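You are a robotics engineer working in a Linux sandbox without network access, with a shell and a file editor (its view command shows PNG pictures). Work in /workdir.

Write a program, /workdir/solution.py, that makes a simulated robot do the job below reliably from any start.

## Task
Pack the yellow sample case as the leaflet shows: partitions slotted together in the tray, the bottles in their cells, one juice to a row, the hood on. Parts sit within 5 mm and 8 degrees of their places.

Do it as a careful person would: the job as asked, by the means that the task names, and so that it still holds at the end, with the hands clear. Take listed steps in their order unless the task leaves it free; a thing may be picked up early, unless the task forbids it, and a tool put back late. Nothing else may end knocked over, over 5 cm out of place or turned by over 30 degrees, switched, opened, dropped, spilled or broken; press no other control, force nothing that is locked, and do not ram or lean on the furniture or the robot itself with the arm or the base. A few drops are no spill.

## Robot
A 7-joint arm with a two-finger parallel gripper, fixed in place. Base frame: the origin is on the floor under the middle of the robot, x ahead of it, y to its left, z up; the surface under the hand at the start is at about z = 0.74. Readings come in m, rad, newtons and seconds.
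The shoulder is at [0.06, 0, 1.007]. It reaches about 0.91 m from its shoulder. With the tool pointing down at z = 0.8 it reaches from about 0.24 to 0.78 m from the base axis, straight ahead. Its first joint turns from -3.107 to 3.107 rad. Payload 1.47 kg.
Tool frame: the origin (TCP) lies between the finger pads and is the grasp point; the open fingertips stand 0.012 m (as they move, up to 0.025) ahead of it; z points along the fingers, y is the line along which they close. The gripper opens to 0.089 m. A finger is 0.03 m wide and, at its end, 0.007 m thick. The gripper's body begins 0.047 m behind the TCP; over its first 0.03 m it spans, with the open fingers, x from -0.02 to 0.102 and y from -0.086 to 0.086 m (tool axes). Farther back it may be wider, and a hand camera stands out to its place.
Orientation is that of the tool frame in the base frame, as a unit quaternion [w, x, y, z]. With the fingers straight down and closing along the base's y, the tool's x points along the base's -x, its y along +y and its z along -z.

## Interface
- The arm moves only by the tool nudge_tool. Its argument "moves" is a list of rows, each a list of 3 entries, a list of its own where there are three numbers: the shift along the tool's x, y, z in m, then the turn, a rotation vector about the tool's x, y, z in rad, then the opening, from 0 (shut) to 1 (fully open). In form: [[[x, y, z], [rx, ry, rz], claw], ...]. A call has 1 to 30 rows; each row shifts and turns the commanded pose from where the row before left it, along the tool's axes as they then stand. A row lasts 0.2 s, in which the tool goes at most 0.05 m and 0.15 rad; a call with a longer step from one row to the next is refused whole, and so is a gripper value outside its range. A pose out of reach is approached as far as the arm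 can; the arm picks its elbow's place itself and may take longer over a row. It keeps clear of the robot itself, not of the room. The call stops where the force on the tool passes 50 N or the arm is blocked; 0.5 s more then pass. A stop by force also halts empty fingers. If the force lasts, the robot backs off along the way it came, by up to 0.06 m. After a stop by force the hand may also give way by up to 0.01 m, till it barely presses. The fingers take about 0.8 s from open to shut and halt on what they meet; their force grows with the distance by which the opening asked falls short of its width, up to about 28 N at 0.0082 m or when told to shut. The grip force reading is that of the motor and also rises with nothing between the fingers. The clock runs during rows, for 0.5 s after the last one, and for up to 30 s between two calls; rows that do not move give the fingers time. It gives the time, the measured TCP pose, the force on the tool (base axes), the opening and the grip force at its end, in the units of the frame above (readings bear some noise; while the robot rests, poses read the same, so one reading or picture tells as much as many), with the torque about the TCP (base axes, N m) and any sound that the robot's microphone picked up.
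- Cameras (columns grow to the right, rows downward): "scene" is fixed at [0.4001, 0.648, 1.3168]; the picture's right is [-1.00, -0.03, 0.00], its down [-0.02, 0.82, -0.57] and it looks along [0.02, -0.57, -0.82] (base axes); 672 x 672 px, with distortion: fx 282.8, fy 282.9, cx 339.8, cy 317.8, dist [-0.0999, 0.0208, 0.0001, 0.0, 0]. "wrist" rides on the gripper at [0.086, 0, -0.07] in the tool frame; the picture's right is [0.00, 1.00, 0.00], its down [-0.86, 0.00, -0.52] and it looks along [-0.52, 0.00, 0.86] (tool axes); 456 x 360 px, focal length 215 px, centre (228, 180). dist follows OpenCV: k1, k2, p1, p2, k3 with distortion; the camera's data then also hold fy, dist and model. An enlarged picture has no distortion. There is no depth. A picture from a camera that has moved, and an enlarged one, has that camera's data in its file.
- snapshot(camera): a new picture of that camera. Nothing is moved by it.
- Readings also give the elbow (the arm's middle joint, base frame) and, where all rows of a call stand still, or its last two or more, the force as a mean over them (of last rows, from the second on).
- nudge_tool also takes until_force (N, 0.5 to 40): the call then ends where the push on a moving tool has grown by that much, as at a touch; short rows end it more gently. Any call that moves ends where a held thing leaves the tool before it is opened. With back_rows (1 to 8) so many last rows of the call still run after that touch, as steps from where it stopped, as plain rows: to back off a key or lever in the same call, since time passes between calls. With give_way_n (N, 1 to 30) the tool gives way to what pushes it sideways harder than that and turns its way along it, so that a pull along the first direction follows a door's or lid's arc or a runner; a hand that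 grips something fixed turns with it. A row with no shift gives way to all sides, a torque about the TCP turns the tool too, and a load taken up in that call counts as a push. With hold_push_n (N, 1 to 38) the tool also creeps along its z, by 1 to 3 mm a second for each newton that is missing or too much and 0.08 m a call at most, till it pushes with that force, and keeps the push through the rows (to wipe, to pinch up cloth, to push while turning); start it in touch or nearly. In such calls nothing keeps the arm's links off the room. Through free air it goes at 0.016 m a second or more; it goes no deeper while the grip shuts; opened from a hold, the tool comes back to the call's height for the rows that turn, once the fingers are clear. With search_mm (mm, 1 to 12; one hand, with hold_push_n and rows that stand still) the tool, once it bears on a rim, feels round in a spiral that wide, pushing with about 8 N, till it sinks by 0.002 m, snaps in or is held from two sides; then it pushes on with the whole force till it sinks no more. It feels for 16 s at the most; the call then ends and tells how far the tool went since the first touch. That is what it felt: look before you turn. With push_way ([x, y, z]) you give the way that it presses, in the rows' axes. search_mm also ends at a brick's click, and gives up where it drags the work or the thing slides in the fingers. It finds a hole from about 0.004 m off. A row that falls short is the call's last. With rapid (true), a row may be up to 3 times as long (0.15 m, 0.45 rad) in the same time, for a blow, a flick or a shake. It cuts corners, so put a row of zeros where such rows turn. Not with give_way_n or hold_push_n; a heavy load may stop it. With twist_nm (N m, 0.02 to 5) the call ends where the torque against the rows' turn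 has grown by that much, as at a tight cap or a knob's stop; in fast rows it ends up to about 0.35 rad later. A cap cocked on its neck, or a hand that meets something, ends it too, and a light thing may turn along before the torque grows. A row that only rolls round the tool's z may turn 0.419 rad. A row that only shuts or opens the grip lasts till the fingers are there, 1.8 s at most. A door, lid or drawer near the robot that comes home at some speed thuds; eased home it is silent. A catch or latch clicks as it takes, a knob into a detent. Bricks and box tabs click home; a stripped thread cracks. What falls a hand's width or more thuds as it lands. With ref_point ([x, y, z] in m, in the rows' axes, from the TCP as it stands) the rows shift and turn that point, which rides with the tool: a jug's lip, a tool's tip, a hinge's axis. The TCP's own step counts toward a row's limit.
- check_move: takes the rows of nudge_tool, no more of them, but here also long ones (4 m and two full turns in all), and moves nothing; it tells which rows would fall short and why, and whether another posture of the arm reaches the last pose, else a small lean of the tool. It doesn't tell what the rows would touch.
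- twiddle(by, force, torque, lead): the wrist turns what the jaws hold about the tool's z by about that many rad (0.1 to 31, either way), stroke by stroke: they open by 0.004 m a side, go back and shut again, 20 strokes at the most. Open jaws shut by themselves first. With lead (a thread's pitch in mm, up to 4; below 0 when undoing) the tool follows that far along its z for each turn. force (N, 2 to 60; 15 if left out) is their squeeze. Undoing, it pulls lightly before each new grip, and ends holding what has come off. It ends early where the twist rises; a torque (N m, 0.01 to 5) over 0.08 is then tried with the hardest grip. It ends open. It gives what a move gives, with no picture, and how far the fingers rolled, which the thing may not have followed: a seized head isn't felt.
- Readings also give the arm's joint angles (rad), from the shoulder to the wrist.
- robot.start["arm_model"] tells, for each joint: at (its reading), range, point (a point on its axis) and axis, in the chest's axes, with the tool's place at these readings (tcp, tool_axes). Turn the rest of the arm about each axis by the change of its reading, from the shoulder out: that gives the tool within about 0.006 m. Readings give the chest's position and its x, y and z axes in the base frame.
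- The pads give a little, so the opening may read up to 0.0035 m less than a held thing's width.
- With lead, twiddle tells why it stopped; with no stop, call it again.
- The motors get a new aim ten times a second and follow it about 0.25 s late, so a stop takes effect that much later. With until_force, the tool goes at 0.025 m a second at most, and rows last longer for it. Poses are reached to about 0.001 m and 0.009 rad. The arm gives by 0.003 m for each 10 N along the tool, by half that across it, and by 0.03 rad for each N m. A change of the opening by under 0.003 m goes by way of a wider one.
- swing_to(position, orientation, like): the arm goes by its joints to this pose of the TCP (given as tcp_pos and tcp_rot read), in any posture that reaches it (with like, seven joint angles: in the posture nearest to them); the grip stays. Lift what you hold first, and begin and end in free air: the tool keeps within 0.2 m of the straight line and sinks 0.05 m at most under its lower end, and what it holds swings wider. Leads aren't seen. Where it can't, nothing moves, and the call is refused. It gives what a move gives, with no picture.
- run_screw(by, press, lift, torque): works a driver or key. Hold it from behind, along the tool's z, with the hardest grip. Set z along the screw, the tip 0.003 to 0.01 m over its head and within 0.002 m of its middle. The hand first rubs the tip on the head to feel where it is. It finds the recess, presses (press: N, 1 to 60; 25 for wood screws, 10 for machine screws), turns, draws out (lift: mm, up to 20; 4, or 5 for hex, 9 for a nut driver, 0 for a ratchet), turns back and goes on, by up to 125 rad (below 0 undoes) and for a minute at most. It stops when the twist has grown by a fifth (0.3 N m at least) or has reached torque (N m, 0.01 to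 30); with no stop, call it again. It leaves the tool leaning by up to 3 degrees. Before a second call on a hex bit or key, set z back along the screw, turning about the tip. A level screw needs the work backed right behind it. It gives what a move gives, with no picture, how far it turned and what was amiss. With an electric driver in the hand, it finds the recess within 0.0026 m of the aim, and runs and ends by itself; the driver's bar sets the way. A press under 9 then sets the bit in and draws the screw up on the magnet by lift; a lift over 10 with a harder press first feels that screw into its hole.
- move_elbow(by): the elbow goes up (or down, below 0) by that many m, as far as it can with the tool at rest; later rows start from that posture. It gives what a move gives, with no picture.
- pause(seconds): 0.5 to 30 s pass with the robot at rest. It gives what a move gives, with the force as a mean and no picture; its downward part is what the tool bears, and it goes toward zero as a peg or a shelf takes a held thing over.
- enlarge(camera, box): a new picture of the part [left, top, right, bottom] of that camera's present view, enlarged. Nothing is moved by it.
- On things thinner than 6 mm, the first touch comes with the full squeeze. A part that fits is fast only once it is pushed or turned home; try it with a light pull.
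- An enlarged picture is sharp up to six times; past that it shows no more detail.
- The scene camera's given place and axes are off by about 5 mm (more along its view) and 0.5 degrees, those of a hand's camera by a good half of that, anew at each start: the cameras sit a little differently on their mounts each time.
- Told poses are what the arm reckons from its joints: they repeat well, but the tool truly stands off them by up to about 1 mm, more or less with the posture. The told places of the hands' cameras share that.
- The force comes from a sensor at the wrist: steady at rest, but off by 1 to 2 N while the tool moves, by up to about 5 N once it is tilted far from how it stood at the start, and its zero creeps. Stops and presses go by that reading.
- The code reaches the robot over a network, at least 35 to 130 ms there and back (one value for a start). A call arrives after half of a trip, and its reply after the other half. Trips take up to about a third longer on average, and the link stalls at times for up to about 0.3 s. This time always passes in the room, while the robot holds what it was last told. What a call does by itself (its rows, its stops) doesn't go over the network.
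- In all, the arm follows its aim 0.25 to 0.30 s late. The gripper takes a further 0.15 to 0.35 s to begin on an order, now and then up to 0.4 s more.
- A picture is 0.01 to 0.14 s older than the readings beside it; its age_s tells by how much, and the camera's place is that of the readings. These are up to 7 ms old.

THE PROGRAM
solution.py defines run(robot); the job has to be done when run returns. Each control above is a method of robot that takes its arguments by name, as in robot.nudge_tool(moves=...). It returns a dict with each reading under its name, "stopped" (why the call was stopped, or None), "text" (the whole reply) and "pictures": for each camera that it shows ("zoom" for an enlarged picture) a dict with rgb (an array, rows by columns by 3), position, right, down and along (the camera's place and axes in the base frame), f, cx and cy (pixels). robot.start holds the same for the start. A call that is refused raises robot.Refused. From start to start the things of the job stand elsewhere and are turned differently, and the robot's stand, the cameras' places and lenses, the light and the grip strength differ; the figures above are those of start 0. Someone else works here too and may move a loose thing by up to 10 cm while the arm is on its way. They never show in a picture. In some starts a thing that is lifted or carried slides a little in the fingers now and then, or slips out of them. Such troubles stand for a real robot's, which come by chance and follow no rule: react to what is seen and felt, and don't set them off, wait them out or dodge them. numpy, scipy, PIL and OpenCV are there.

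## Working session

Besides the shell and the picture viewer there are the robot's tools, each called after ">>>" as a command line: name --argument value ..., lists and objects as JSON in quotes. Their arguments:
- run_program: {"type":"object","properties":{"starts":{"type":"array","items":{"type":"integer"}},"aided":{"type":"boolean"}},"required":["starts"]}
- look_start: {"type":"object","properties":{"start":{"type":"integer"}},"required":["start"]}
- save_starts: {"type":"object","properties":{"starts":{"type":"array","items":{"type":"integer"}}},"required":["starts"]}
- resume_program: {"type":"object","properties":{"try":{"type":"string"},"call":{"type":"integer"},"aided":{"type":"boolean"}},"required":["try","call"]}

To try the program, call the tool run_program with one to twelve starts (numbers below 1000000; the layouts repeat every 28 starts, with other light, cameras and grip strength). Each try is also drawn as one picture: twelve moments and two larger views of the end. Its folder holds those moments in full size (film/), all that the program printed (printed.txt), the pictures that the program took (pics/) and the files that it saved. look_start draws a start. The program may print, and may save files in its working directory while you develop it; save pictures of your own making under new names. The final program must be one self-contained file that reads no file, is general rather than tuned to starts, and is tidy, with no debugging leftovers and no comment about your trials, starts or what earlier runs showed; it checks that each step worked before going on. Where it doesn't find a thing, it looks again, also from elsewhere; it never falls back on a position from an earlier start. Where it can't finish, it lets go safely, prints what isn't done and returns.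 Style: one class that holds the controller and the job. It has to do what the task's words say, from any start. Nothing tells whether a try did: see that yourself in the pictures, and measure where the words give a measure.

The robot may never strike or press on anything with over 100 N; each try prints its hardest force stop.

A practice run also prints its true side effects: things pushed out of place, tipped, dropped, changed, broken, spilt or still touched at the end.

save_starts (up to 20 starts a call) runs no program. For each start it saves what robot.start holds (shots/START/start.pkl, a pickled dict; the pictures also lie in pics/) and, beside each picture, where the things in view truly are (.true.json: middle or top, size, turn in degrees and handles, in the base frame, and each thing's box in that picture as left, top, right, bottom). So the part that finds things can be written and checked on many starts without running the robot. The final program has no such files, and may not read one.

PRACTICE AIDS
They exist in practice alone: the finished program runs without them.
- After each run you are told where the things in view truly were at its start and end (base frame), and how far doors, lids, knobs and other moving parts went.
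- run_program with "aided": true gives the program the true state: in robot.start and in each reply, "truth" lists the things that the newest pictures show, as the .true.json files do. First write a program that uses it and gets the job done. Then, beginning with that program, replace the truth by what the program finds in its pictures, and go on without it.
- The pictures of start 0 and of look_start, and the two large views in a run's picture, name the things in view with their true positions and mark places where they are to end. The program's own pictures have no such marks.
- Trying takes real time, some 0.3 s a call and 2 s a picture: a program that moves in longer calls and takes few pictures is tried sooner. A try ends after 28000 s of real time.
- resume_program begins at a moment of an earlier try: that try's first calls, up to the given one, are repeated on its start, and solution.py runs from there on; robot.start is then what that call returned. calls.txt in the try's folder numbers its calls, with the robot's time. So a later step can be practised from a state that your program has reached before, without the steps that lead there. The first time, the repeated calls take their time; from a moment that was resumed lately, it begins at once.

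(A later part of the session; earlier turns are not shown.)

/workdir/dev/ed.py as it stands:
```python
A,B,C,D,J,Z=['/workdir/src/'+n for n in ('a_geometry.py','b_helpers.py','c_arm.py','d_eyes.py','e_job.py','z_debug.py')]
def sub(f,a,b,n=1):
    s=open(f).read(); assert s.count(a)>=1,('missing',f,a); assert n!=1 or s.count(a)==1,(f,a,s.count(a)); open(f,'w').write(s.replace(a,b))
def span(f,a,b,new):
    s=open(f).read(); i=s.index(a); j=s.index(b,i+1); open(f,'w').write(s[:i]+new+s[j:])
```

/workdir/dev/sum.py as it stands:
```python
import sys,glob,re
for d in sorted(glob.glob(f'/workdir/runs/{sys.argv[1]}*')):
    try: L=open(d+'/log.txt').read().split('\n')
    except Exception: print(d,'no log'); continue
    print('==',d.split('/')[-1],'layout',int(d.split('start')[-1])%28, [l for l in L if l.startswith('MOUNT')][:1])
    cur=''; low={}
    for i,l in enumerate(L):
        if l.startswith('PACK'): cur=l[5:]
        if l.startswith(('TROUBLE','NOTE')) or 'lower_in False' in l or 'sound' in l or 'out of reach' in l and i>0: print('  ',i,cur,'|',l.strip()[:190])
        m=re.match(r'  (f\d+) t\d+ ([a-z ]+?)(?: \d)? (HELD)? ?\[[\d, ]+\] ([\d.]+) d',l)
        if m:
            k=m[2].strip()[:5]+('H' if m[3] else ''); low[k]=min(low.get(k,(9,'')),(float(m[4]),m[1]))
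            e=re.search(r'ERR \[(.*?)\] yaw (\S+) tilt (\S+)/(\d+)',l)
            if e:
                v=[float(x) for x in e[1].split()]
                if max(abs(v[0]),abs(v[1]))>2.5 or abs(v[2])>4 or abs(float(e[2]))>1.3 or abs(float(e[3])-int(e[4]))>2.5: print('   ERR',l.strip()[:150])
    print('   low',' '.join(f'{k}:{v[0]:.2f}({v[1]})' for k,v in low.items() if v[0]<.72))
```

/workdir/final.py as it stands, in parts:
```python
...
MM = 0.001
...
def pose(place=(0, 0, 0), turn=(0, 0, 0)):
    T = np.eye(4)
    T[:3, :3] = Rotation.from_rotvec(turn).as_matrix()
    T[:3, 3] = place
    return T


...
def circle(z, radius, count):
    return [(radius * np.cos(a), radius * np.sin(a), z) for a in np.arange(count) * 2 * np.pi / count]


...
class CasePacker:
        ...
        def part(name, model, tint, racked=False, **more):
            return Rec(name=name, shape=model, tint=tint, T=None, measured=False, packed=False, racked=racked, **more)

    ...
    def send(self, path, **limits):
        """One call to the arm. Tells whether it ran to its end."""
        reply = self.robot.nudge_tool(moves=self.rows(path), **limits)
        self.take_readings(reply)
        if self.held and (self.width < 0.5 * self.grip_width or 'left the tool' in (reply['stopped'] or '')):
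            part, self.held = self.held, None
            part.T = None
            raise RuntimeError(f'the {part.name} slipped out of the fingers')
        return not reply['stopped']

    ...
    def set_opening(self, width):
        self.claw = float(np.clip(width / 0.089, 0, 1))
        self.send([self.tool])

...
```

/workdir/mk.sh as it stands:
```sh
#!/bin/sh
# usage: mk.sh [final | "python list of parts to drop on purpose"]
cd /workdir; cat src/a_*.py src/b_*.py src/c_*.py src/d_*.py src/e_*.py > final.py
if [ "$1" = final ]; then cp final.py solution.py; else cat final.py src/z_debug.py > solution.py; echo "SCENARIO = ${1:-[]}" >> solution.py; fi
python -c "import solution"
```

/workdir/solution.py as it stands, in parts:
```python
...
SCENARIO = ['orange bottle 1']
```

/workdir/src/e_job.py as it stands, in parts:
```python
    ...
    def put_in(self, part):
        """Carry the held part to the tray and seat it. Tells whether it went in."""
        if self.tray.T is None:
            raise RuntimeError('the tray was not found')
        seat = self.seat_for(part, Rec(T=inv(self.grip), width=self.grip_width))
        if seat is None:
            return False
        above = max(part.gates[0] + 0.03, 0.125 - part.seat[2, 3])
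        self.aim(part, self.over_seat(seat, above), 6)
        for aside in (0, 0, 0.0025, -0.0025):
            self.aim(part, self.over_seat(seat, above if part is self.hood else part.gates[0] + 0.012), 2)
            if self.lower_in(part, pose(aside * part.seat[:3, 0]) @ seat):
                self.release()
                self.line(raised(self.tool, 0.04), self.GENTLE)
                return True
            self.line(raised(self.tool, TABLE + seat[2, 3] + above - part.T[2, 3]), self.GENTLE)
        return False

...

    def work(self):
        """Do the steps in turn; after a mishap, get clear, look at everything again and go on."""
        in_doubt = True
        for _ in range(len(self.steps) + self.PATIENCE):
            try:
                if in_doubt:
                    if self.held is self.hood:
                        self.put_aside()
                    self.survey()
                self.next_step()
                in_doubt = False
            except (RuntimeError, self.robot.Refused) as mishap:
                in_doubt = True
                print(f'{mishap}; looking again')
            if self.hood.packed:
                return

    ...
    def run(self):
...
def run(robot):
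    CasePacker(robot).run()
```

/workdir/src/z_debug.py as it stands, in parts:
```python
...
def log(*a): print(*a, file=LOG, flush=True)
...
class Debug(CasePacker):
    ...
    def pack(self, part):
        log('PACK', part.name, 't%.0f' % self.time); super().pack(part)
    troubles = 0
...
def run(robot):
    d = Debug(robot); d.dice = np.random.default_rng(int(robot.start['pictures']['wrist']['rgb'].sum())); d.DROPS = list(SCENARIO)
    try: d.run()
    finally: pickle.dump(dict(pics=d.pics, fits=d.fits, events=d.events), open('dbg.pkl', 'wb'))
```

```bash
cd /workdir; python dev/sum.py 028 | cut -c1-230 | head -70
```

```text
== 028_start118 layout 6 ['MOUNT [-0.1  3.5 -7.2] [0.3 0.7 0.6]']
   50 orange bottle 1 t194 | NOTE test drop orange bottle 1 [ 434.8  113.2 1006.3]
   51 orange bottle 1 t194 | TROUBLE t215 test drop ['put_in']
   57 orange bottle 1 t239 | TROUBLE t258 the orange bottle 1 slipped out of the fingers ['fetch', 'lift', 'line', 'follow', 'send']
   63 orange bottle 1 t285 | NOTE stray e3 orange bottle 1 [628, 204, 763] t91 h91 ERR [-1.8 -0.7 -0.1] yaw 0.0 tilt 90.7/90 f35
   64 orange bottle 1 t285 | NOTE ease e4 orange bottle 1 t312
   65 orange bottle 1 t285 | NOTE drag orange bottle 1 [-55.4 -23.    0. ] slant 1
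   68 orange bottle 1 t285 | NOTE stray e5 orange bottle 1 [575, 180, 762] t91 h-3 ERR [-0.5  1.4 -0.5] yaw 0.0 tilt 90.8/90 f36
   69 orange bottle 1 t285 | NOTE ease e6 orange bottle 1 t358
   70 orange bottle 1 t285 | NOTE  grasp orange bottle 1 slant 31 roll 1.20 stretch 0.436 w 41.2 F 27.8 z 777.0 [ 0.6 -0.2 -0.3] q [-0.3  0.5  0.1  2.   0.8  0.7 -2. ]
   71 orange bottle 1 t285 | NOTE set_down orange bottle 1 [365.6 319.8 740. ] tilt 0 slant 60
   73 orange bottle 1 t285 | TROUBLE t386 the orange bottle 1 slipped out of the fingers ['fetch', 'ease', 'ease', 'set_down', 'set_down', 'go', 'line', 'follow', 'send']
   78 orange bottle 1 t412 | NOTE stray e8 orange bottle 1 [447, 300, 763] t91 h73 ERR [ 1.3  1.5 -0.2] yaw 0.0 tilt 90.6/90 f37
   79 orange bottle 1 t412 | NOTE ease e9 orange bottle 1 t434
   80 orange bottle 1 t412 | NOTE  grasp orange bottle 1 slant 14 roll -1.01 stretch 0.366 w 41.6 F 28.2 z 779.6 [ 0.6  0.2 -0.1] q [-0.1  0.3  0.1  2.3 -0.6  0.5  1.6]
   81 orange bottle 1 t412 | NOTE set_down orange bottle 1 [416.4 566.6 761. ] tilt 90 slant 15
   84 orange bottle 1 t412 | NOTE stray e10 orange bottle 1 [368, 593, 763] t90 h63 ERR [ 0.  -2.   0.5] yaw 0.0 tilt 90.3/90 f38
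   85 orange bottle 1 t412 | NOTE ease e11 orange bottle 1 t502
   86 orange bottle 1 t412 | NOTE  grasp orange bottle 1 slant 45 roll 1.56 stretch 0.620 w 41.2 F 27.6 z 774.8 [ 0.3 -0.3 -0.3] q [ 0.2  1.1  0.   0.9 -0.8  1.4 -1. ]
   87 orange bottle 1 t412 | NOTE set_down orange bottle 1 [367.2 312.3 740. ] tilt 0 slant 45
   90 orange bottle 1 t412 | NOTE stray e12 orange bottle 1 [375, 322, 797] t0 h104 ERR [-0.1  0.7  1. ] yaw 0.0 tilt 0.1/0 f39
   114 orange bottle 3 t649 | TROUBLE t665 the orange bottle 3 slipped out of the fingers ['fetch', 'lift', 'line', 'follow', 'send']
   126 orange bottle 3 t693 | lower_in False left 80.4 [0.1 0.1 0. ]
   130 orange bottle 3 t693 | lower_in False left 80.3 [0.5 0.  0.1]
   156 apple bottle 2 t801 | lower_in False left 79.4 [ 0.5 -0.1  0.1]
   low tray:0.70(f88) short:0.61(f32)
== 028_start119 layout 7 ['MOUNT [1.3 0.6 2.4] [-0.1  0.6  0.8]']
   51 orange bottle 1 t199 | NOTE test drop orange bottle 1 [ 228.9  467.9 1014.5]
   52 orange bottle 1 t199 | TROUBLE t220 test drop ['put_in']
   57 orange bottle 1 t242 | NOTE stray e2 orange bottle 1 [181, 552, 762] t90 h27 ERR [ 1.2 -0.4  0.7] yaw 0.0 tilt 90.0/90 f34
   58 orange bottle 1 t242 | NOTE ease e3 orange bottle 1 t266
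   59 orange bottle 1 t242 | NOTE  grasp orange bottle 1 slant 30 roll -2.46 stretch 0.605 w 42.1 F 27.2 z 776.2 [ 0.3 -0.4  0.1] q [ 0.3  1.  -0.3  1.1 -0.   1.5  2.5]
   60 orange bottle 1 t242 | NOTE set_down orange bottle 1 [609.3 -12.7 740. ] tilt 0 slant 60
   low tray:0.64(f74) long :0.69(f15) appleH:0.71(f57) hood:0.67(f87)
== 028_start120 layout 8 ['MOUNT [-1.3  0.1  2.5] [3.1 2.2 1.7]']
   ERR f10 t75 long partition HELD [12, 13, 14, 15] 0.88 d [  0.3   0.  -13.3] [-0.1 -0.   0.1] ERR [-0.6 -0.2  6.1] yaw 0.3 tilt 0.1/0
   49 orange bottle 1 t203 | NOTE test drop orange bottle 1 [ 549.6  264.5 1017. ]
   50 orange bottle 1 t203 | TROUBLE t226 test drop ['put_in']
   ERR f34 t258 orange bottle 1  [50] 0.21 d [-10.9   9.7   0. ] [0. 0. 0.] ERR [-30.3   2.5 -83. ] yaw 0.0 tilt 0.0/0
   56 orange bottle 1 t249 | NOTE stray e2 orange bottle 1 [527, 250, 879] t0 h-150 ERR [-0.   0.3  0. ] yaw 0.0 tilt 0.2/0 f35
   79 orange bottle 3 t366 | TROUBLE t382 the orange bottle 3 slipped out of the fingers ['fetch', 'lift', 'line', 'follow', 'send']
   low orang:0.21(f34)
```

```bash
cd /workdir && sed -n '56,61p;113,140p;152,163p' runs/028_start118/log.txt | cut -c1-220; grep -n "f[0-9] \|MOUNT" runs/028_start118/log.txt | head -8 | cut -c1-200
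```

```text
  f34 t247 orange bottle 1  [50] 0.96 d [-4.7 -2.1  0. ] [ 0.  0. -0.] ERR [ 1.3 -0.4  0. ] yaw 0.0 tilt 0.0/0
   grasp orange bottle 1 slant 0 roll -0.00 stretch 0.511 w 27.5 F 28.3 z 855.5 [0.5 0.2 0.1] q [-0.1  0.5  0.2  1.7 -0.1  0.9  0.1]
TROUBLE t258 the orange bottle 1 slipped out of the fingers ['fetch', 'lift', 'line', 'follow', 'send']
   t259 ['stopped in row 2: the held thing left the tool; th'] [541.6 317.1 879.9] [0.3 0.4 1.2]
SURVEY e2 [51, 52, 53, 54, 55, 56] y62 y65 b45 g71 g0 g60 g0 g47 g0 o54 o42 o44 o42 o9 o42 table 297 0.3
   tray [407, 140, 765] t0 h-83; holde [454, 454, 752] t0 h-109; orang [623, 205, 761] t90 h-86; orang [536, 320, 796] t0 h-51; orang [591, 411, 796] t0 h-157; apple [456, 8, 796] t0 h25; apple [577, 17, 796] t0 h54; app
  f53 t655 orange bottle 3  [85] 0.94 d [0.2 0.3 0. ] [ 0.  0. -0.] ERR [-0.6 -1.1  0. ] yaw 0.0 tilt 0.0/0
   grasp orange bottle 3 slant 0 roll -0.00 stretch 0.607 w 27.5 F 27.6 z 854.7 [ 1.  -0.2 -0.5] q [ 0.2  0.9 -0.4  1.1  0.3  1.2 -0.1]
TROUBLE t665 the orange bottle 3 slipped out of the fingers ['fetch', 'lift', 'line', 'follow', 'send']
   t666 ['stopped in row 2: the held thing left the tool; th'] [595.4 413.4 883.8] [0.9 0.3 0.6]
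SURVEY e13 [86, 87, 88, 89, 90, 91] y54 y51 b66 g61 g5 g55 g5 g42 g5 o63 o17 table 298 0.3
   tray [408, 142, 765] t0 h-82; holde [454, 453, 752] t0 h-106; orang [592, 416, 796] t0 h41; apple [460, 6, 796] t0 h108; apple [577, 23, 796] t0 h177; apple [597, -117, 796] t0 h-73; hood [465, -216, 806] t0 h106
PACK orange bottle 3 t693
  f54 t702 orange bottle 3  [92] 0.97 d [ 1.7 -4.2  0. ] [ 0.  0. -0.] ERR [-0.9  0.7  0. ] yaw 0.0 tilt 0.0/0
   grasp orange bottle 3 slant 0 roll 0.00 stretch 0.609 w 28.1 F 28.2 z 853.7 [ 0.9 -0.1 -0.3] q [ 0.   0.9 -0.   1.1  0.   1.2 -0. ]
  f55 t721 orange bottle 3 HELD [93] 0.80 d [ 0.8  0.3 -3.6] [-0.  -0.2 -0. ] ERR [-0.5  0.4 -0.2] yaw 0.0 tilt 0.3/0
  f56 t721 tray  [93] 0.83 d [0.  0.5 0. ] [0.  0.  0.1] ERR [ 0.1 -0.5  0. ] yaw 0.1 tilt 0.0/0
  f57 t723 orange bottle 3 HELD [94] 0.83 d [0.2 0.1 0.2] [ 0. -0. -0.] ERR [0.1 0.5 0.7] yaw 0.0 tilt 0.3/0
  f58 t723 tray  [94] 0.79 d [ 0.1 -0.1  0. ] [ 0.   0.  -0.1] ERR [ 0.2 -0.6  0. ] yaw 0.0 tilt 0.0/0
   t728 ['stopped in row 6: the force on the tool changed by'] [438.3  98.2 940.6] [0.1 0.1 0. ]
  lower_in False left 80.4 [0.1 0.1 0. ]
  f59 t732 orange bottle 3 HELD [95] 0.79 d [-0.3 -0.  -0. ] [-0.   0.2  0. ] ERR [-0.2  0.8  0.5] yaw 0.0 tilt 0.4/0
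  f60 t732 tray  [95] 0.80 d [-0.6 -0.2  0. ] [ 0.  0. -0.] ERR [-0.4 -0.9  0. ] yaw 0.0 tilt 0.0/0
   t736 ['stopped in row 6: the force on the tool changed by'] [438.6  98.2 940.5] [0.5 0.  0.1]
  lower_in False left 80.3 [0.5 0.  0.1]
  f61 t740 orange bottle 3 HELD [96] 0.74 d [0.1 0.  0. ] [ 0. -0. -0.] ERR [-0.5  0.5  1. ] yaw 0.0 tilt 0.0/0
  f62 t740 tray  [96] 0.78 d [0.4 0.1 0. ] [0.  0.  0.1] ERR [-0.1 -0.8  0. ] yaw 0.1 tilt 0.0/0
   t754 ['stopped in row 6: the force on the tool changed by'] [439.4  96.  860.8] [ 0.4 -0.1  0.2]
  lower_in True left 0.7 [ 0.4 -0.1  0.2]
  f63 t759 tray  [97] 0.74 d [0.3 0.3 0. ] [0.  0.  0.2] ERR [-0.8 -0.4  0. ] yaw 0.3 tilt 0.0/0
  f64 t759 orange bottle 3  [97] 0.86 d [ 2.   0.2 -0.3] [ 0.7 -0.2  0. ] ERR [-0.4 -0.7 -0.3] yaw 0.0 tilt 0.7/0
PACK apple bottle 1 t759
  f65 t764 apple bottle 1  [98] 0.91 d [1.2 0.3 0. ] [0. 0. 0.] ERR [1.1 0.2 0. ] yaw 0.0 tilt 0.0/0
   grasp apple bottle 1 slant 0 roll 0.00 stretch 0.337 w 27.5 F 27.8 z 854.7 [ 0.5 -0.2  0.2] q [ 0.3 -0.1 -0.3  2.5 -0.   0.7  0. ]
  f73 t823 apple bottle 2 HELD [103] 0.73 d [-0.3 -1.  -0.8] [-0.9 -0.4 -0. ] ERR [-1.2  1.1 -0.6] yaw 0.0 tilt 1.2/1
  f74 t823 tray  [103] 0.78 d [ 0.  -0.4  0. ] [0.  0.  0.2] ERR [-0.8 -1.3  0. ] yaw 0.3 tilt 0.0/0
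  f75 t825 apple bottle 2 HELD [104] 0.78 d [ 0.  -0.1  0.4] [0.  0.1 0. ] ERR [-0.4  1.  -0.5] yaw 0.0 tilt 0.1/1
  f76 t825 tray  [104] 0.77 d [-0.3  0.5  0. ] [0.  0.  0.2] ERR [-1.  -0.8  0. ] yaw 0.5 tilt 0.0/0
   t830 ['stopped in row 6: the force on the tool changed by'] [384.3 137.5 937.5] [ 0.5 -0.1  0.1]
  lower_in False left 79.4 [ 0.5 -0.1  0.1]
  f77 t833 apple bottle 2 HELD [105] 0.79 d [-0.   0.2  0. ] [0.  0.1 0. ] ERR [-1.   1.1  0.1] yaw 0.0 tilt 0.3/1
  f78 t833 tray  [105] 0.78 d [ 0.  -0.2  0. ] [ 0.   0.  -0.1] ERR [-1. -1.  0.] yaw 0.4 tilt 0.0/0
   t848 ['stopped in row 5: the force on the tool changed by'] [384.  137.6 857.6] [ 0.5 -0.2  0. ]
  lower_in True left -0.4 [ 0.5 -0.2  0. ]
  f79 t853 tray  [106] 0.78 d [0.4 0.1 0. ] [ 0.   0.  -0.3] ERR [-0.6 -0.9  0. ] yaw 0.1 tilt 0.0/0
  f80 t853 apple bottle 2  [106] 0.83 d [-1.3  2.3 -0.2] [ 1.5  0.2 -0. ] ERR [-1.1  0.8 -0.3] yaw 0.0 tilt 1.6/0
3:  f0 t46 tray  [6, 7, 8, 9] 0.97 d [ 2.5 -3.2  0. ] [ 0.   0.  -1.8] ERR [-0.6 -0.7  0. ] yaw -0.1 tilt 0.0/0
4:  f1 t46 tray  [6, 7, 8, 9] 0.97 d [-0.  0.  0.] [ 0.  0. -0.] ERR [-0.6 -0.7  0. ] yaw -0.1 tilt 0.0/0
5:  f2 t46 tray  [6] 1.00 d [0.1 0.1 0. ] [0. 0. 0.] ERR [-0.5 -0.6  0. ] yaw -0.1 tilt 0.0/0
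6:  f3 t46 tray  [7] 0.94 d [-0.1 -0.2  0. ] [0. 0. 0.] ERR [-0.6 -0.7  0. ] yaw -0.1 tilt 0.0/0
7:  f4 t46 tray  [8] 0.98 d [ 0.  -0.1  0. ] [0. 0. 0.] ERR [-0.6 -0.9  0. ] yaw -0.1 tilt 0.0/0
8:  f5 t46 tray  [9] 0.98 d [-0.1  0.3  0. ] [0. 0. 0.] ERR [-0.6 -0.6  0. ] yaw -0.1 tilt 0.0/0
9:MOUNT [-0.1  3.5 -7.2] [0.3 0.7 0.6]
11:  f6 t56 holder  [10, 11] 0.83 d [ 2.2 -2.6  0. ] [ 0.   0.  -0.8] ERR [0.7 0.5 0. ] yaw -0.0 tilt 0.0/0
```

```bash
cd /workdir && PYTHONPATH=dev python - <<'E'
from ed import *
sub(C,'''            part.T = None
            raise RuntimeError(f'the {part.name} slipped''','''            part.T = None
            self.set_opening(self.width + 0.02)
            raise RuntimeError(f'the {part.name} slipped''')
sub(J,"for aside in (0, 0, 0.0025, -0.0025):","for aside in [(0, 0, 0)] * 2 + circle(0, 2 * MM, 4):")
sub(J,"pose(aside * part.seat[:3, 0]) @ seat","pose(aside) @ seat")
sub(Z,"""    def work(self):
""","""    def work(self):
        for s in SCENARIO:
            if s[0] == '@':
                for p in self.steps[:[p.name for p in self.steps].index(s[1:])]: p.packed, p.racked = True, False
""")
sub(Z,"        log('PACK', part.name,","        if '!' + part.name in SCENARIO: raise SystemExit\n        log('PACK', part.name,")
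sub(Z,"    try: d.run()\n","    try: d.run()\n    except (SystemExit, SystemError) as e: print('stop', e)\n")
E
./mk.sh "['long partition','long partition','short partition 1','short partition 2','!orange bottle 1']"
```

```text
(no output)
```

>>> run_program --starts '[114,116,117,121]' --aided true

```text
start 114: the program ran to its end; ended at 757 s after 492 calls; force stops 0; side effects: none; picture: runs/029_start114/film.png
truly, at the start (base frame, m): shelf tray middle [0.291, 0.499, 0.765], turned -42.0 degrees; long partition middle [0.129, 0.791, 0.786], turned -34.0 degrees; short partition middle [0.076, 0.711, 0.786], turned -34.0 degrees; short partition middle [0.102, 0.751, 0.786], turned -34.0 degrees; orange juice bottle middle [0.227, 0.621, 0.796], turned 168.0 degrees; orange juice bottle middle [0.247, 0.372, 0.796], turned 20.0 degrees; orange juice bottle middle [0.104, 0.603, 0.796], turned -86.0 degrees; apple juice bottle middle [0.375, 0.178, 0.796], turned 14.0 degrees; apple juice bottle middle [0.432, 0.454, 0.796], turned -95.0 degrees; apple juice bottle middle [0.373, 0.289, 0.796], turned 126.0 degrees; case hood middle [0.583, 0.286, 0.805], turned 121.0 degrees
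truly, at the end (base frame, m): shelf tray middle [0.288, 0.498, 0.765], turned -44.0 degrees; long partition middle [0.289, 0.499, 0.783], turned -44.0 degrees; short partition middle [0.305, 0.482, 0.783], turned -134.0 degrees; short partition middle [0.271, 0.516, 0.783], turned -134.0 degrees; orange juice bottle middle [0.228, 0.621, 0.796], turned 167.0 degrees; orange juice bottle middle [0.247, 0.372, 0.796], turned 20.0 degrees; orange juice bottle middle [0.104, 0.603, 0.796], turned -86.0 degrees; apple juice bottle middle [0.375, 0.178, 0.796], turned 14.0 degrees; apple juice bottle middle [0.432, 0.454, 0.796], turned -95.0 degrees; apple juice bottle middle [0.373, 0.289, 0.796], turned 126.0 degrees; case hood middle [0.583, 0.286, 0.805], turned 121.0 degrees; leaflet middle [0.522, 0.685, 0.873], turned -51.0 degrees; partition holder middle [0.101, 0.751, 0.752], turned -33.0 degrees
test drop; looking again
test drop; looking again
test drop; looking again
test drop; looking again
stop

start 116: the program ran to its end; ended at 774 s after 558 calls; force stops 0; side effects: none; picture: runs/029_start116/film.png
truly, at the start (base frame, m): shelf tray middle [0.35, 0.48, 0.765], turned 46.0 degrees; long partition middle [0.043, 0.733, 0.786], turned -28.0 degrees; short partition middle [-0.002, 0.649, 0.786], turned -28.0 degrees; short partition middle [0.02, 0.691, 0.786], turned -28.0 degrees; orange juice bottle middle [0.169, 0.52, 0.796], turned 163.0 degrees; orange juice bottle middle [0.204, 0.589, 0.796], turned 37.0 degrees; orange juice bottle middle [0.201, 0.43, 0.796], turned 111.0 degrees; apple juice bottle middle [0.329, 0.259, 0.796], turned 67.0 degrees; apple juice bottle middle [0.267, 0.319, 0.796], turned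 -61.0 degrees; apple juice bottle middle [0.461, 0.306, 0.796], turned -68.0 degrees; case hood middle [0.466, 0.154, 0.805], turned -46.0 degrees
truly, at the end (base frame, m): shelf tray middle [0.349, 0.48, 0.765], turned 46.0 degrees; long partition middle [0.06, 0.451, 0.741], turned -45.0 degrees; short partition middle [-0.002, 0.649, 0.786], turned -28.0 degrees; short partition middle [0.02, 0.691, 0.786], turned -28.0 degrees; orange juice bottle middle [0.169, 0.52, 0.796], turned 163.0 degrees; orange juice bottle middle [0.204, 0.589, 0.796], turned 37.0 degrees; orange juice bottle middle [0.201, 0.43, 0.796], turned 111.0 degrees; apple juice bottle middle [0.329, 0.259, 0.796], turned 67.0 degrees; apple juice bottle middle [0.267, 0.319, 0.796], turned -61.0 degrees; apple juice bottle middle [0.461, 0.306, 0.796], turned -68.0 degrees; case hood middle [0.466, 0.154, 0.805], turned -46.0 degrees
test drop; looking again
test drop; looking again
the arm fell short of a pose; looking again
the arm fell short of a pose; looking again
the arm fell short of a pose; looking again
the arm fell short of a pose; looking again
the arm fell short of a pose; looking again
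the arm fell short of a pose; looking again
the arm fell short of a pose; looking again
the arm fell short of a pose; looking again
the arm fell short of a pose; looking again
stop too many troubles

start 117: the program ran to its end; ended at 933 s after 614 calls; force stops 0; side effects: none; picture: runs/029_start117/film.png
truly, at the start (base frame, m): shelf tray middle [0.32, 0.519, 0.765], turned -39.0 degrees; long partition middle [0.081, 0.714, 0.786], turned -56.0 degrees; short partition middle [0.001, 0.661, 0.786], turned -56.0 degrees; short partition middle [0.041, 0.687, 0.786], turned -56.0 degrees; orange juice bottle middle [0.272, 0.655, 0.796], turned 144.0 degrees; orange juice bottle middle [0.118, 0.493, 0.796], turned -19.0 degrees; orange juice bottle middle [0.391, 0.393, 0.796], turned -39.0 degrees; apple juice bottle middle [0.298, 0.336, 0.796], turned 40.0 degrees; apple juice bottle middle [0.449, 0.432, 0.796], turned 159.0 degrees; apple juice bottle middle [0.51, 0.342, 0.796], turned 44.0 degrees; case hood middle [0.518, 0.154, 0.805], turned -166.0 degrees
truly, at the end (base frame, m): shelf tray middle [0.319, 0.52, 0.765], turned -39.0 degrees; long partition middle [0.318, 0.519, 0.783], turned -39.0 degrees; short partition middle [0.182, 0.603, 0.741], turned -82.0 degrees; short partition middle [0.3, 0.535, 0.783], turned 51.0 degrees; orange juice bottle middle [0.273, 0.657, 0.796], turned 144.0 degrees; orange juice bottle middle [0.118, 0.493, 0.796], turned -19.0 degrees; orange juice bottle middle [0.391, 0.393, 0.796], turned -39.0 degrees; apple juice bottle middle [0.298, 0.336, 0.796], turned 40.0 degrees; apple juice bottle middle [0.449, 0.432, 0.796], turned 159.0 degrees; apple juice bottle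 middle [0.51, 0.342, 0.796], turned 44.0 degrees; case hood middle [0.518, 0.154, 0.805], turned -166.0 degrees
test drop; looking again
test drop; looking again
test drop; looking again
the short partition 1 is not where it seemed to be; looking again
the short partition 1 is not where it seemed to be; looking again
the short partition 1 slipped out of the fingers; looking again
the short partition 1 is not where it seemed to be; looking again
the short partition 1 is not where it seemed to be; looking again
the short partition 1 is not where it seemed to be; looking again
the short partition 1 slipped out of the fingers; looking again
the short partition 2 slipped out of the fingers; looking again
stop too many troubles

start 121: the program ran to its end; ended at 1673 s after 1035 calls; force stops 0; side effects: none; picture: runs/029_start121/film.png
truly, at the start (base frame, m): shelf tray middle [0.205, 0.545, 0.765], turned 133.0 degrees; long partition middle [0.04, 0.661, 0.786], turned -33.0 degrees; short partition middle [-0.013, 0.581, 0.786], turned -33.0 degrees; short partition middle [0.014, 0.621, 0.786], turned -33.0 degrees; orange juice bottle middle [0.081, 0.724, 0.796], turned -8.0 degrees; orange juice bottle middle [-0.084, 0.758, 0.796], turned 170.0 degrees; orange juice bottle middle [0.149, 0.422, 0.796], turned -60.0 degrees; apple juice bottle middle [0.254, 0.364, 0.796], turned 67.0 degrees; apple juice bottle middle [0.246, 0.644, 0.796], turned -26.0 degrees; apple juice bottle middle [0.398, 0.459, 0.796], turned -175.0 degrees; case hood middle [0.552, 0.273, 0.805], turned 103.0 degrees
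truly, at the end (base frame, m): shelf tray middle [0.205, 0.545, 0.765], turned 133.0 degrees; long partition middle [0.327, 0.375, 0.741], turned -124.0 degrees; short partition middle [-0.013, 0.581, 0.786], turned -34.0 degrees; short partition middle [0.014, 0.621, 0.786], turned -34.0 degrees; orange juice bottle middle [0.081, 0.724, 0.796], turned -8.0 degrees; orange juice bottle middle [-0.084, 0.758, 0.796], turned 170.0 degrees; orange juice bottle middle [0.149, 0.422, 0.796], turned -60.0 degrees; apple juice bottle middle [0.538, 0.059, 0.796], turned 15.0 degrees; apple juice bottle middle [0.246, 0.644, 0.796], turned -26.0 degrees; apple juice bottle middle [0.471, 0.495, 0.761], turned -122.0 degrees; case hood middle [0.552, 0.273, 0.805], turned 103.0 degrees
truly, parts that move: pump button slides from 0 (shut) to 4 (open) mm: -0 at the start, -0 to -0 on the way, -0 at the end
test drop; looking again
the long partition is not where it seemed to be; looking again
the long partition is not where it seemed to be; looking again
the long partition is not where it seemed to be; looking again
the arm fell short of a pose; looking again
the long partition is not where it seemed to be; looking again
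the apple bottle 1 slipped out of the fingers; looking again
the long partition cannot be taken; looking again
the long partition cannot be taken; looking again
there is no room to work in; looking again
the apple bottle 2 slipped out of the fingers; looking again
stop too many troubles
```

```bash
cd /workdir; python dev/sum.py 029 | grep -v "test drop \[" | cut -c1-200 | head -120
```

```text
== 029_start114 layout 2 ['MOUNT [-2.1 -0.9  6.6] [2.7 4.  3.3]']
   14 long partition t50 | NOTE ease e1 long partition t64
   25 long partition t50 | NOTE test drop long partition [ 305.6  525.9 1030.7]
   31 long partition t140 | NOTE stray e3 long partition [298, 520, 794] t64 h-79 ERR [-0.3 -0.5  0.4] yaw 0.0 tilt 63.6/64 f18
   32 long partition t140 | NOTE  grasp long partition slant 53 roll 0.75 stretch 0.637 w 2.7 F 21.8 z 834.8 [-0.3 -0.7  1.4] q [-0.4  1.2  0.4  0.8  0.4  1.7 -1. ]
   33 long partition t140 | NOTE test drop long partition [ 274.6  449.5 1004.8]
   39 long partition t217 | NOTE stray e5 long partition [256, 479, 792] t90 h-102 ERR [-0.6  1.2 -0.5] yaw 0.0 tilt 89.6/90 f19
   40 long partition t217 | NOTE  grasp long partition slant 65 roll 0.11 stretch 0.456 w 3.6 F 22.5 z 824.8 [-0.6 -0.6  2.8] q [ 0.2  0.6  0.2  1.9 -1.2  1.5  1. ]
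   54 short partition 1 t294 | NOTE test drop short partition 1 [ 243.1  546.8 1006.1]
   60 short partition 1 t344 | NOTE stray e7 short partition 1 [190, 428, 742] t90 h-149 ERR [-0.7 -1.2  0. ] yaw 0.0 tilt 90.4/90 f29
   61 short partition 1 t344 | NOTE ease e8 short partition 1 t368
   63 short partition 1 t344 | NOTE  grasp short partition 1 slant 0 roll -0.79 stretch 0.347 w 80.1 F 2.3 z 756.2 [ 0.2 -1.6  3.4] q [-0.4  0.3  0.3  2.4 -0.2  0.5  1. ]
   64 short partition 1 t344 | NOTE set_down short partition 1 [509.3  58.3 741.5] tilt 90 slant 0
   67 short partition 1 t344 | NOTE stray e9 short partition 1 [481, 30, 742] t91 h-45 ERR [ 0.4  1.1 -0.1] yaw 0.0 tilt 91.0/90 f30
   68 short partition 1 t344 | NOTE  grasp short partition 1 slant 66 roll -0.84 stretch 0.231 w 3.2 F 22.3 z 775.1 [-0.6 -0.3  2.3] q [ 1.4 -0.9 -1.9  2.7  1.6  0.3 -1.5]
   81 short partition 2 t489 | NOTE test drop short partition 2 [ 138.1  677.3 1035. ]
   87 short partition 2 t545 | NOTE stray e11 short partition 2 [157, 650, 762] t90 h15 ERR [ 0.6  0.3 -0.1] yaw 0.0 tilt 89.6/90 f39
   88 short partition 2 t545 | NOTE ease e12 short partition 2 t572
   89 short partition 2 t545 | NOTE  grasp short partition 2 slant 64 roll 0.46 stretch 0.522 w 2.7 F 22.2 z 781.4 [-0.7 -0.3  0.2] q [ 0.2  0.9  0.1  1.6 -1.5  1.1  0.9]
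   90 short partition 2 t545 | NOTE set_down short partition 2 [-42.5 662.1 782. ] tilt 81 slant 30
   93 short partition 2 t545 | NOTE stray e13 short partition 2 [-11, 629, 742] t91 h-160 ERR [-0.1 -1.3 -0.3] yaw 0.0 tilt 90.6/90 f40
   94 short partition 2 t545 | NOTE ease e14 short partition 2 t633
   96 short partition 2 t545 | NOTE  grasp short partition 2 slant 0 roll -1.36 stretch 0.552 w 80.1 F 3.6 z 756.4 [ 0.2 -1.   2.8] q [-0.2  0.8  0.2  1.5 -0.2  0.8  1.5]
   97 short partition 2 t545 | NOTE set_down short partition 2 [510.6  58.1 741.5] tilt 90 slant 0
   100 short partition 2 t545 | NOTE stray e15 short partition 2 [482, 31, 743] t91 h-45 ERR [ 0.3  2.2 -0.2] yaw 0.0 tilt 91.1/90 f41
   101 short partition 2 t545 | NOTE  grasp short partition 2 slant 66 roll -0.84 stretch 0.233 w 3.2 F 22.1 z 775.6 [-0.3 -0.2  2. ] q [ 1.2 -1.3 -1.9  2.8  0.6 -0.1 -0.8]
   low long :0.69(f17)
== 029_start116 layout 4 ['MOUNT [-0.2 -1.   0.6] [-0.   0.6 -0.2]']
   15 long partition t46 | NOTE test drop long partition [ 354.3  494.5 1020.2]
   21 long partition t97 | NOTE stray e2 long partition [353, 478, 800] t37 h-102 ERR [-0.1 -0.7  0.7] yaw 0.0 tilt 36.8/37 f10
   22 long partition t97 | NOTE  grasp long partition slant 31 roll 0.22 stretch 0.584 w 2.9 F 17.1 z 828.2 [0.1 0.3 0.8] q [-0.3  0.8  0.1  1.3  0.3  1.4 -0.5]
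   23 long partition t97 | NOTE test drop long partition [ 283.9  466.5 1007.6]
   29 long partition t167 | NOTE stray e4 long partition [265, 533, 769] t112 h23 ERR [ 0.3 -0.3 -0.2] yaw 0.0 tilt 112.0/112 f11
   30 long partition t167 | NOTE ease e5 long partition t191
   31 long partition t167 | NOTE  grasp long partition slant 24 roll -0.77 stretch 0.583 w 80.1 F 1.5 z 788.3 [-0.2 -0.2  0.1] q [ 0.2  0.9 -0.1  1.3 -0.3  1.2  1.1]
   32 long partition t167 | NOTE set_down long partition [ 87.3 478.4 741.5] tilt 90 slant 0
   35 long partition t167 | NOTE stray e6 long partition [60, 451, 742] t90 h135 ERR [ 0.1 -0.8 -0.2] yaw 0.0 tilt 89.7/90 f12
   37 long partition t167 | TROUBLE t266 the arm fell short of a pose ['fetch', 'take', 'go', 'travel', 'follow']
   43 long partition t289 | NOTE stray e8 long partition [60, 451, 742] t90 h135 ERR [-0.2 -0.9  0. ] yaw 0.0 tilt 89.8/90 f13
   45 long partition t289 | TROUBLE t325 the arm fell short of a pose ['fetch', 'take', 'go', 'travel', 'follow']
   51 long partition t351 | NOTE stray e10 long partition [60, 451, 742] t90 h-45 ERR [ 0.3  0.9 -0.2] yaw 0.0 tilt 89.5/90 f14
   53 long partition t351 | TROUBLE t388 the arm fell short of a pose ['fetch', 'take', 'go', 'travel', 'follow']
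   59 long partition t411 | NOTE stray e12 long partition [60, 451, 742] t90 h-45 ERR [ 0.1  0.6 -0.1] yaw 0.0 tilt 89.7/90 f15
   61 long partition t411 | TROUBLE t449 the arm fell short of a pose ['fetch', 'take', 'go', 'travel', 'follow']
   67 long partition t472 | NOTE stray e14 long partition [60, 451, 742] t89 h-45 ERR [ 0.3  0.9 -0.3] yaw 0.0 tilt 89.5/90 f16
   69 long partition t472 | TROUBLE t509 the arm fell short of a pose ['fetch', 'take', 'go', 'travel', 'follow']
   75 long partition t532 | NOTE stray e16 long partition [60, 451, 742] t89 h135 ERR [-0.2 -1.1 -0.4] yaw 0.0 tilt 89.3/90 f17
   77 long partition t532 | TROUBLE t570 the arm fell short of a pose ['fetch', 'take', 'go', 'travel', 'follow']
   83 long partition t595 | NOTE stray e18 long partition [60, 451, 742] t90 h135 ERR [-0.1 -0.6 -0.2] yaw 0.0 tilt 90.0/90 f18
   85 long partition t595 | TROUBLE t632 the arm fell short of a pose ['fetch', 'take', 'go', 'travel', 'follow']
   91 long partition t654 | NOTE stray e20 long partition [60, 451, 742] t90 h-45 ERR [ 0.2  0.6 -0.1] yaw 0.0 tilt 89.7/90 f19
   93 long partition t654 | TROUBLE t691 the arm fell short of a pose ['fetch', 'take', 'go', 'travel', 'follow']
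   99 long partition t715 | NOTE stray e22 long partition [60, 451, 742] t90 h-45 ERR [0.2 0.7 0. ] yaw 0.0 tilt 90.1/90 f20
   101 long partition t715 | TROUBLE t751 the arm fell short of a pose ['fetch', 'take', 'go', 'travel', 'follow']
   low 
== 029_start117 layout 5 ['MOUNT [2.5 1.5 3.3] [-0.3 -3.1 -2.6]']
   15 long partition t50 | NOTE test drop long partition [ 239.8  618.4 1005.4]
   21 long partition t101 | NOTE stray e2 long partition [240, 633, 778] t17 h-89 ERR [-0.8  0.2  0.5] yaw -0.0 tilt 17.1/17 f10
   23 long partition t101 | NOTE test drop long partition [285.2 590.3 994. ]
   29 long partition t172 | NOTE stray e4 long partition [245, 639, 780] t12 h95 ERR [ 0.7 -0.9  1.1] yaw 0.5 tilt 11.5/12 f11
   ERR f14 t226 long partition HELD [34, 35, 36, 37] 0.82 d [-2.2  0.1  5. ] [0.2 1.3 0.1] ERR [-1.7 -1.4  6. ] yaw -0.2 tilt 1.2/0
   44 short partition 1 t240 | NOTE test drop short partition 1 [ 74.9 666.1 997.9]
   ERR f21 t320 short partition 1  [47, 48, 49] 0.34 d [0. 0. 0.] [ 0.  0. -0.] ERR [-117.3  219.7   -6. ] yaw 0.0 tilt 0.0/90
   50 short partition 1 t289 | NOTE stray e6 short partition 1 [262, 799, 780] t0 h-65 ERR [-117.3  219.7   -6. ] yaw 0.0 tilt 0.0/90 f21
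   51 short partition 1 t289 | TROUBLE t320 the short partition 1 is not where it seemed to be ['fetch', 'locate', 'locate_stray', 'locate_stray']
   ERR f22 t381 short partition 1  [56, 57, 58] 0.32 d [0. 0. 0.] [0. 0. 0.] ERR [ 165.7 -206.8   -6. ] yaw 0.0 tilt 0.0/90
   56 short partition 1 t348 | NOTE stray e8 short partition 1 [255, 823, 780] t0 h109 ERR [ 165.7 -206.8   -6. ] yaw 0.0 tilt 0.0/90 f22
   57 short partition 1 t348 | TROUBLE t381 the short partition 1 is not where it seemed to be ['fetch', 'locate', 'locate_stray', 'locate_stray']
   62 short partition 1 t409 | NOTE stray e10 short partition 1 [113, 600, 786] t90 h-114 ERR [ 0.1 -0.5 -0.8] yaw 0.0 tilt 90.1/90 f23
   63 short partition 1 t409 | NOTE ease e11 short partition 1 t434
   66 short partition 1 t409 | TROUBLE t455 the short partition 1 slipped out of the fingers ['fetch', 'ease', 'ease', 'lift', 'rise', 'line', 'follow', 'send']
   ERR f24 t510 short partition 1  [74, 75, 76] 0.41 d [-0. -0.  0.] [ 0.  0. -0.] ERR [ 118.4 -226.4   -6. ] yaw 0.0 tilt 0.0/90
   71 short partition 1 t480 | NOTE stray e13 short partition 1 [258, 810, 780] t0 h118 ERR [ 118.4 -226.4   -6. ] yaw 0.0 tilt 0.0/90 f24
   72 short partition 1 t480 | TROUBLE t510 the short partition 1 is not where it seemed to be ['fetch', 'locate', 'locate_stray', 'locate_stray']
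   ERR f25 t572 short partition 1  [83, 84, 85] 0.39 d [0. 0. 0.] [ 0.  0. -0.] ERR [ 125.  -227.5   -6. ] yaw 0.0 tilt 0.0/90
   77 short partition 1 t540 | NOTE stray e15 short partition 1 [254, 818, 780] t0 h118 ERR [ 125.  -227.5   -6. ] yaw 0.0 tilt 0.0/90 f25
   78 short partition 1 t540 | TROUBLE t572 the short partition 1 is not where it seemed to be ['fetch', 'locate', 'locate_stray', 'locate_stray']
   ERR f26 t633 short partition 1  [92, 93, 94] 0.37 d [-0.  0.  0.] [ 0.  0. -0.] ERR [ 140.1 -219.6   -6. ] yaw 0.0 tilt 0.0/90
   83 short partition 1 t601 | NOTE stray e17 short partition 1 [256, 817, 780] t0 h114 ERR [ 140.1 -219.6   -6. ] yaw 0.0 tilt 0.0/90 f26
   84 short partition 1 t601 | TROUBLE t633 the short partition 1 is not where it seemed to be ['fetch', 'locate', 'locate_stray', 'locate_stray']
   89 short partition 1 t661 | NOTE stray e19 short partition 1 [113, 601, 787] t90 h-87 ERR [ 0.5 -1.3 -0.8] yaw 0.0 tilt 90.2/90 f27
   90 short partition 1 t661 | NOTE ease e20 short partition 1 t687
   92 short partition 1 t661 | NOTE set_down short partition 1 [213.5 602.7 794. ] tilt 99 slant 30
   94 short partition 1 t661 | TROUBLE t718 the short partition 1 slipped out of the fingers ['fetch', 'ease', 'ease', 'put_aside', 'set_down', 'set_down', 'feel', 'follow', 'send']
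   99 short partition 1 t744 | NOTE stray e22 short partition 1 [187, 643, 743] t90 h-103 ERR [-0.7  2.  -0.6] yaw 0.0 tilt 90.3/90 f28
   100 short partition 1 t744 | NOTE ease e23 short partition 1 t771
   101 short partition 1 t744 | NOTE  grasp short partition 1 slant 1 roll -0.03 stretch 0.561 w 80.1 F 3.7 z 756.1 [-2.5 -1.7  6.8] q [-0.2  0.8  0.2  1.4 -0.2  0.9  0.2]
   102 short partition 1 t744 | NOTE set_down short partition 1 [ 31.6 532.6 741.5] tilt 90 slant 0
   105 short partition 1 t744 | NOTE stray e24 short partition 1 [5, 504, 742] t91 h135 ERR [ 0.9 -1.3 -1.1] yaw 0.0 tilt 91.1/90 f29
   106 short partition 1 t744 | NOTE  grasp short partition 1 slant 67 roll 0.61 stretch 0.344 w 3.1 F 24.7 z 774.4 [0.1 0.3 2.7] q [-0.5  0.8  0.9  2.3 -1.9  1.7  1.1]
   ERR f30 t861 short partition 1 HELD [116, 117, 118, 119] 0.84 d [ 4.7 -0.4 -6.1] [ 0.2 -2.1 -0.1] ERR [ 1.9 -0.5  6. ] yaw 0.1 tilt 2.2/3
   120 short partition 2 t884 | TROUBLE t910 the short partition 2 slipped out of the fingers ['put_in', 'travel', 'follow', 'send']
   low short:0.32(f22)
== 029_start121 layout 9 ['MOUNT [ 1.4  0.1 -3. ] [-2.3 -1.1 -0.5]']
   15 long partition t48 | NOTE test drop long partition [123.7 628.2 990.6]
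   ERR f10 t134 long partition  [18, 19, 20] 0.29 d [0. 0. 0.] [0. 0. 0.] ERR [ 174.4 -224.7  -26. ] yaw 0.0 tilt 0.0/27
   21 long partition t98 | NOTE stray e2 long partition [273, 863, 780] t0 h105 ERR [ 174.4 -224.7  -26. ] yaw 0.0 tilt 0.0/27 f10
   22 long partition t98 | TROUBLE t134 the long partition is not where it seemed to be ['fetch', 'locate', 'locate_stray', 'locate_stray']
   ERR f11 t185 long partition  [27, 28, 29] 0.35 d [0. 0. 0.] [0. 0. 0.] ERR [ 78.4  -7.3 -26. ] yaw 0.0 tilt 0.0/27
   27 long partition t160 | NOTE stray e4 long partition [145, 568, 780] t0 h-52 ERR [ 78.4  -7.3 -26. ] yaw 0.0 tilt 0.0/27 f11
   28 long partition t160 | TROUBLE t185 the long partition is not where it seemed to be ['fetch', 'locate', 'locate_stray', 'locate_stray']
   ERR f12 t247 long partition  [36, 37, 38] 0.29 d [-0.  0.  0.] [0. 0. 0.] ERR [ 144.3 -227.4  -26. ] yaw 0.0 tilt 0.0/27
   33 long partition t212 | NOTE stray e6 long partition [277, 840, 780] t0 h107 ERR [ 144.3 -227.4  -26. ] yaw 0.0 tilt 0.0/27 f12
   34 long partition t212 | TROUBLE t247 the long partition is not where it seemed to be ['fetch', 'locate', 'locate_stray', 'locate_stray']
   39 long partition t276 | NOTE stray e8 long partition [267, 891, 780] t0 h96 ERR [ 237.7 -189.8  -26. ] yaw 0.0 tilt 0.0/27 f12
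   40 long partition t276 | TROUBLE t288 the arm fell short of a pose ['fetch', 'locate', 'locate_stray', 'locate_stray', 'look_round', 'look_at', 'go', 'travel', 'follow']
   ERR f13 t336 long partition  [51, 52, 53] 0.42 d [0. 0. 0.] [0. 0. 0.] ERR [ 68.5  -2.1 -26. ] yaw 0.0 tilt 0.0/27
   45 long partition t312 | NOTE stray e10 long partition [140, 577, 780] t0 h-56 ERR [ 68.5  -2.1 -26. ] yaw 0.0 tilt 0.0/27 f13
   46 long partition t312 | TROUBLE t336 the long partition is not where it seemed to be ['fetch', 'locate', 'locate_stray', 'locate_stray']
   ERR f14 t391 long partition  [60, 61, 62] 0.50 d [-49.5   7.2 104.8] [  3.3 167.3 -12.6] ERR [-0.9  1.7 -0.2] yaw 0.0 tilt 165.1/27
   51 long partition t364 | NOTE stray e12 long partition [105, 635, 806] t165 h120 ERR [-0.9  1.7 -0.2] yaw 0.0 tilt 165.1/27 f14
   52 long partition t364 | NOTE ease e13 long partition t391
   54 long partition t364 | NOTE set_down long partition [387.1 223.4 830.1] tilt 144 slant 30
   57 long partition t364 | NOTE stray e14 long partition [370, 210, 742] t90 h-122 ERR [ 0.1 -1.   0.2] yaw 0.0 tilt 89.6/90 f15
   58 long partition t364 | NOTE ease e15 long partition t445
   59 long partition t364 | NOTE drag long partition [-42.4  42.4   0. ] slant 0
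   62 long partition t364 | NOTE stray e16 long partition [342, 240, 741] t90 h57 ERR [0.5 0.1 0.2] yaw 0.0 tilt 90.4/90 f16
   63 long partition t364 | NOTE ease e17 long partition t492
   64 long partition t364 | NOTE drag long partition [ 0. 60.  0.] slant 0
   67 long partition t364 | NOTE stray e18 long partition [346, 285, 742] t90 h-123 ERR [-0.  -0.9 -0.1] yaw 0.0 tilt 89.6/90 f17
```

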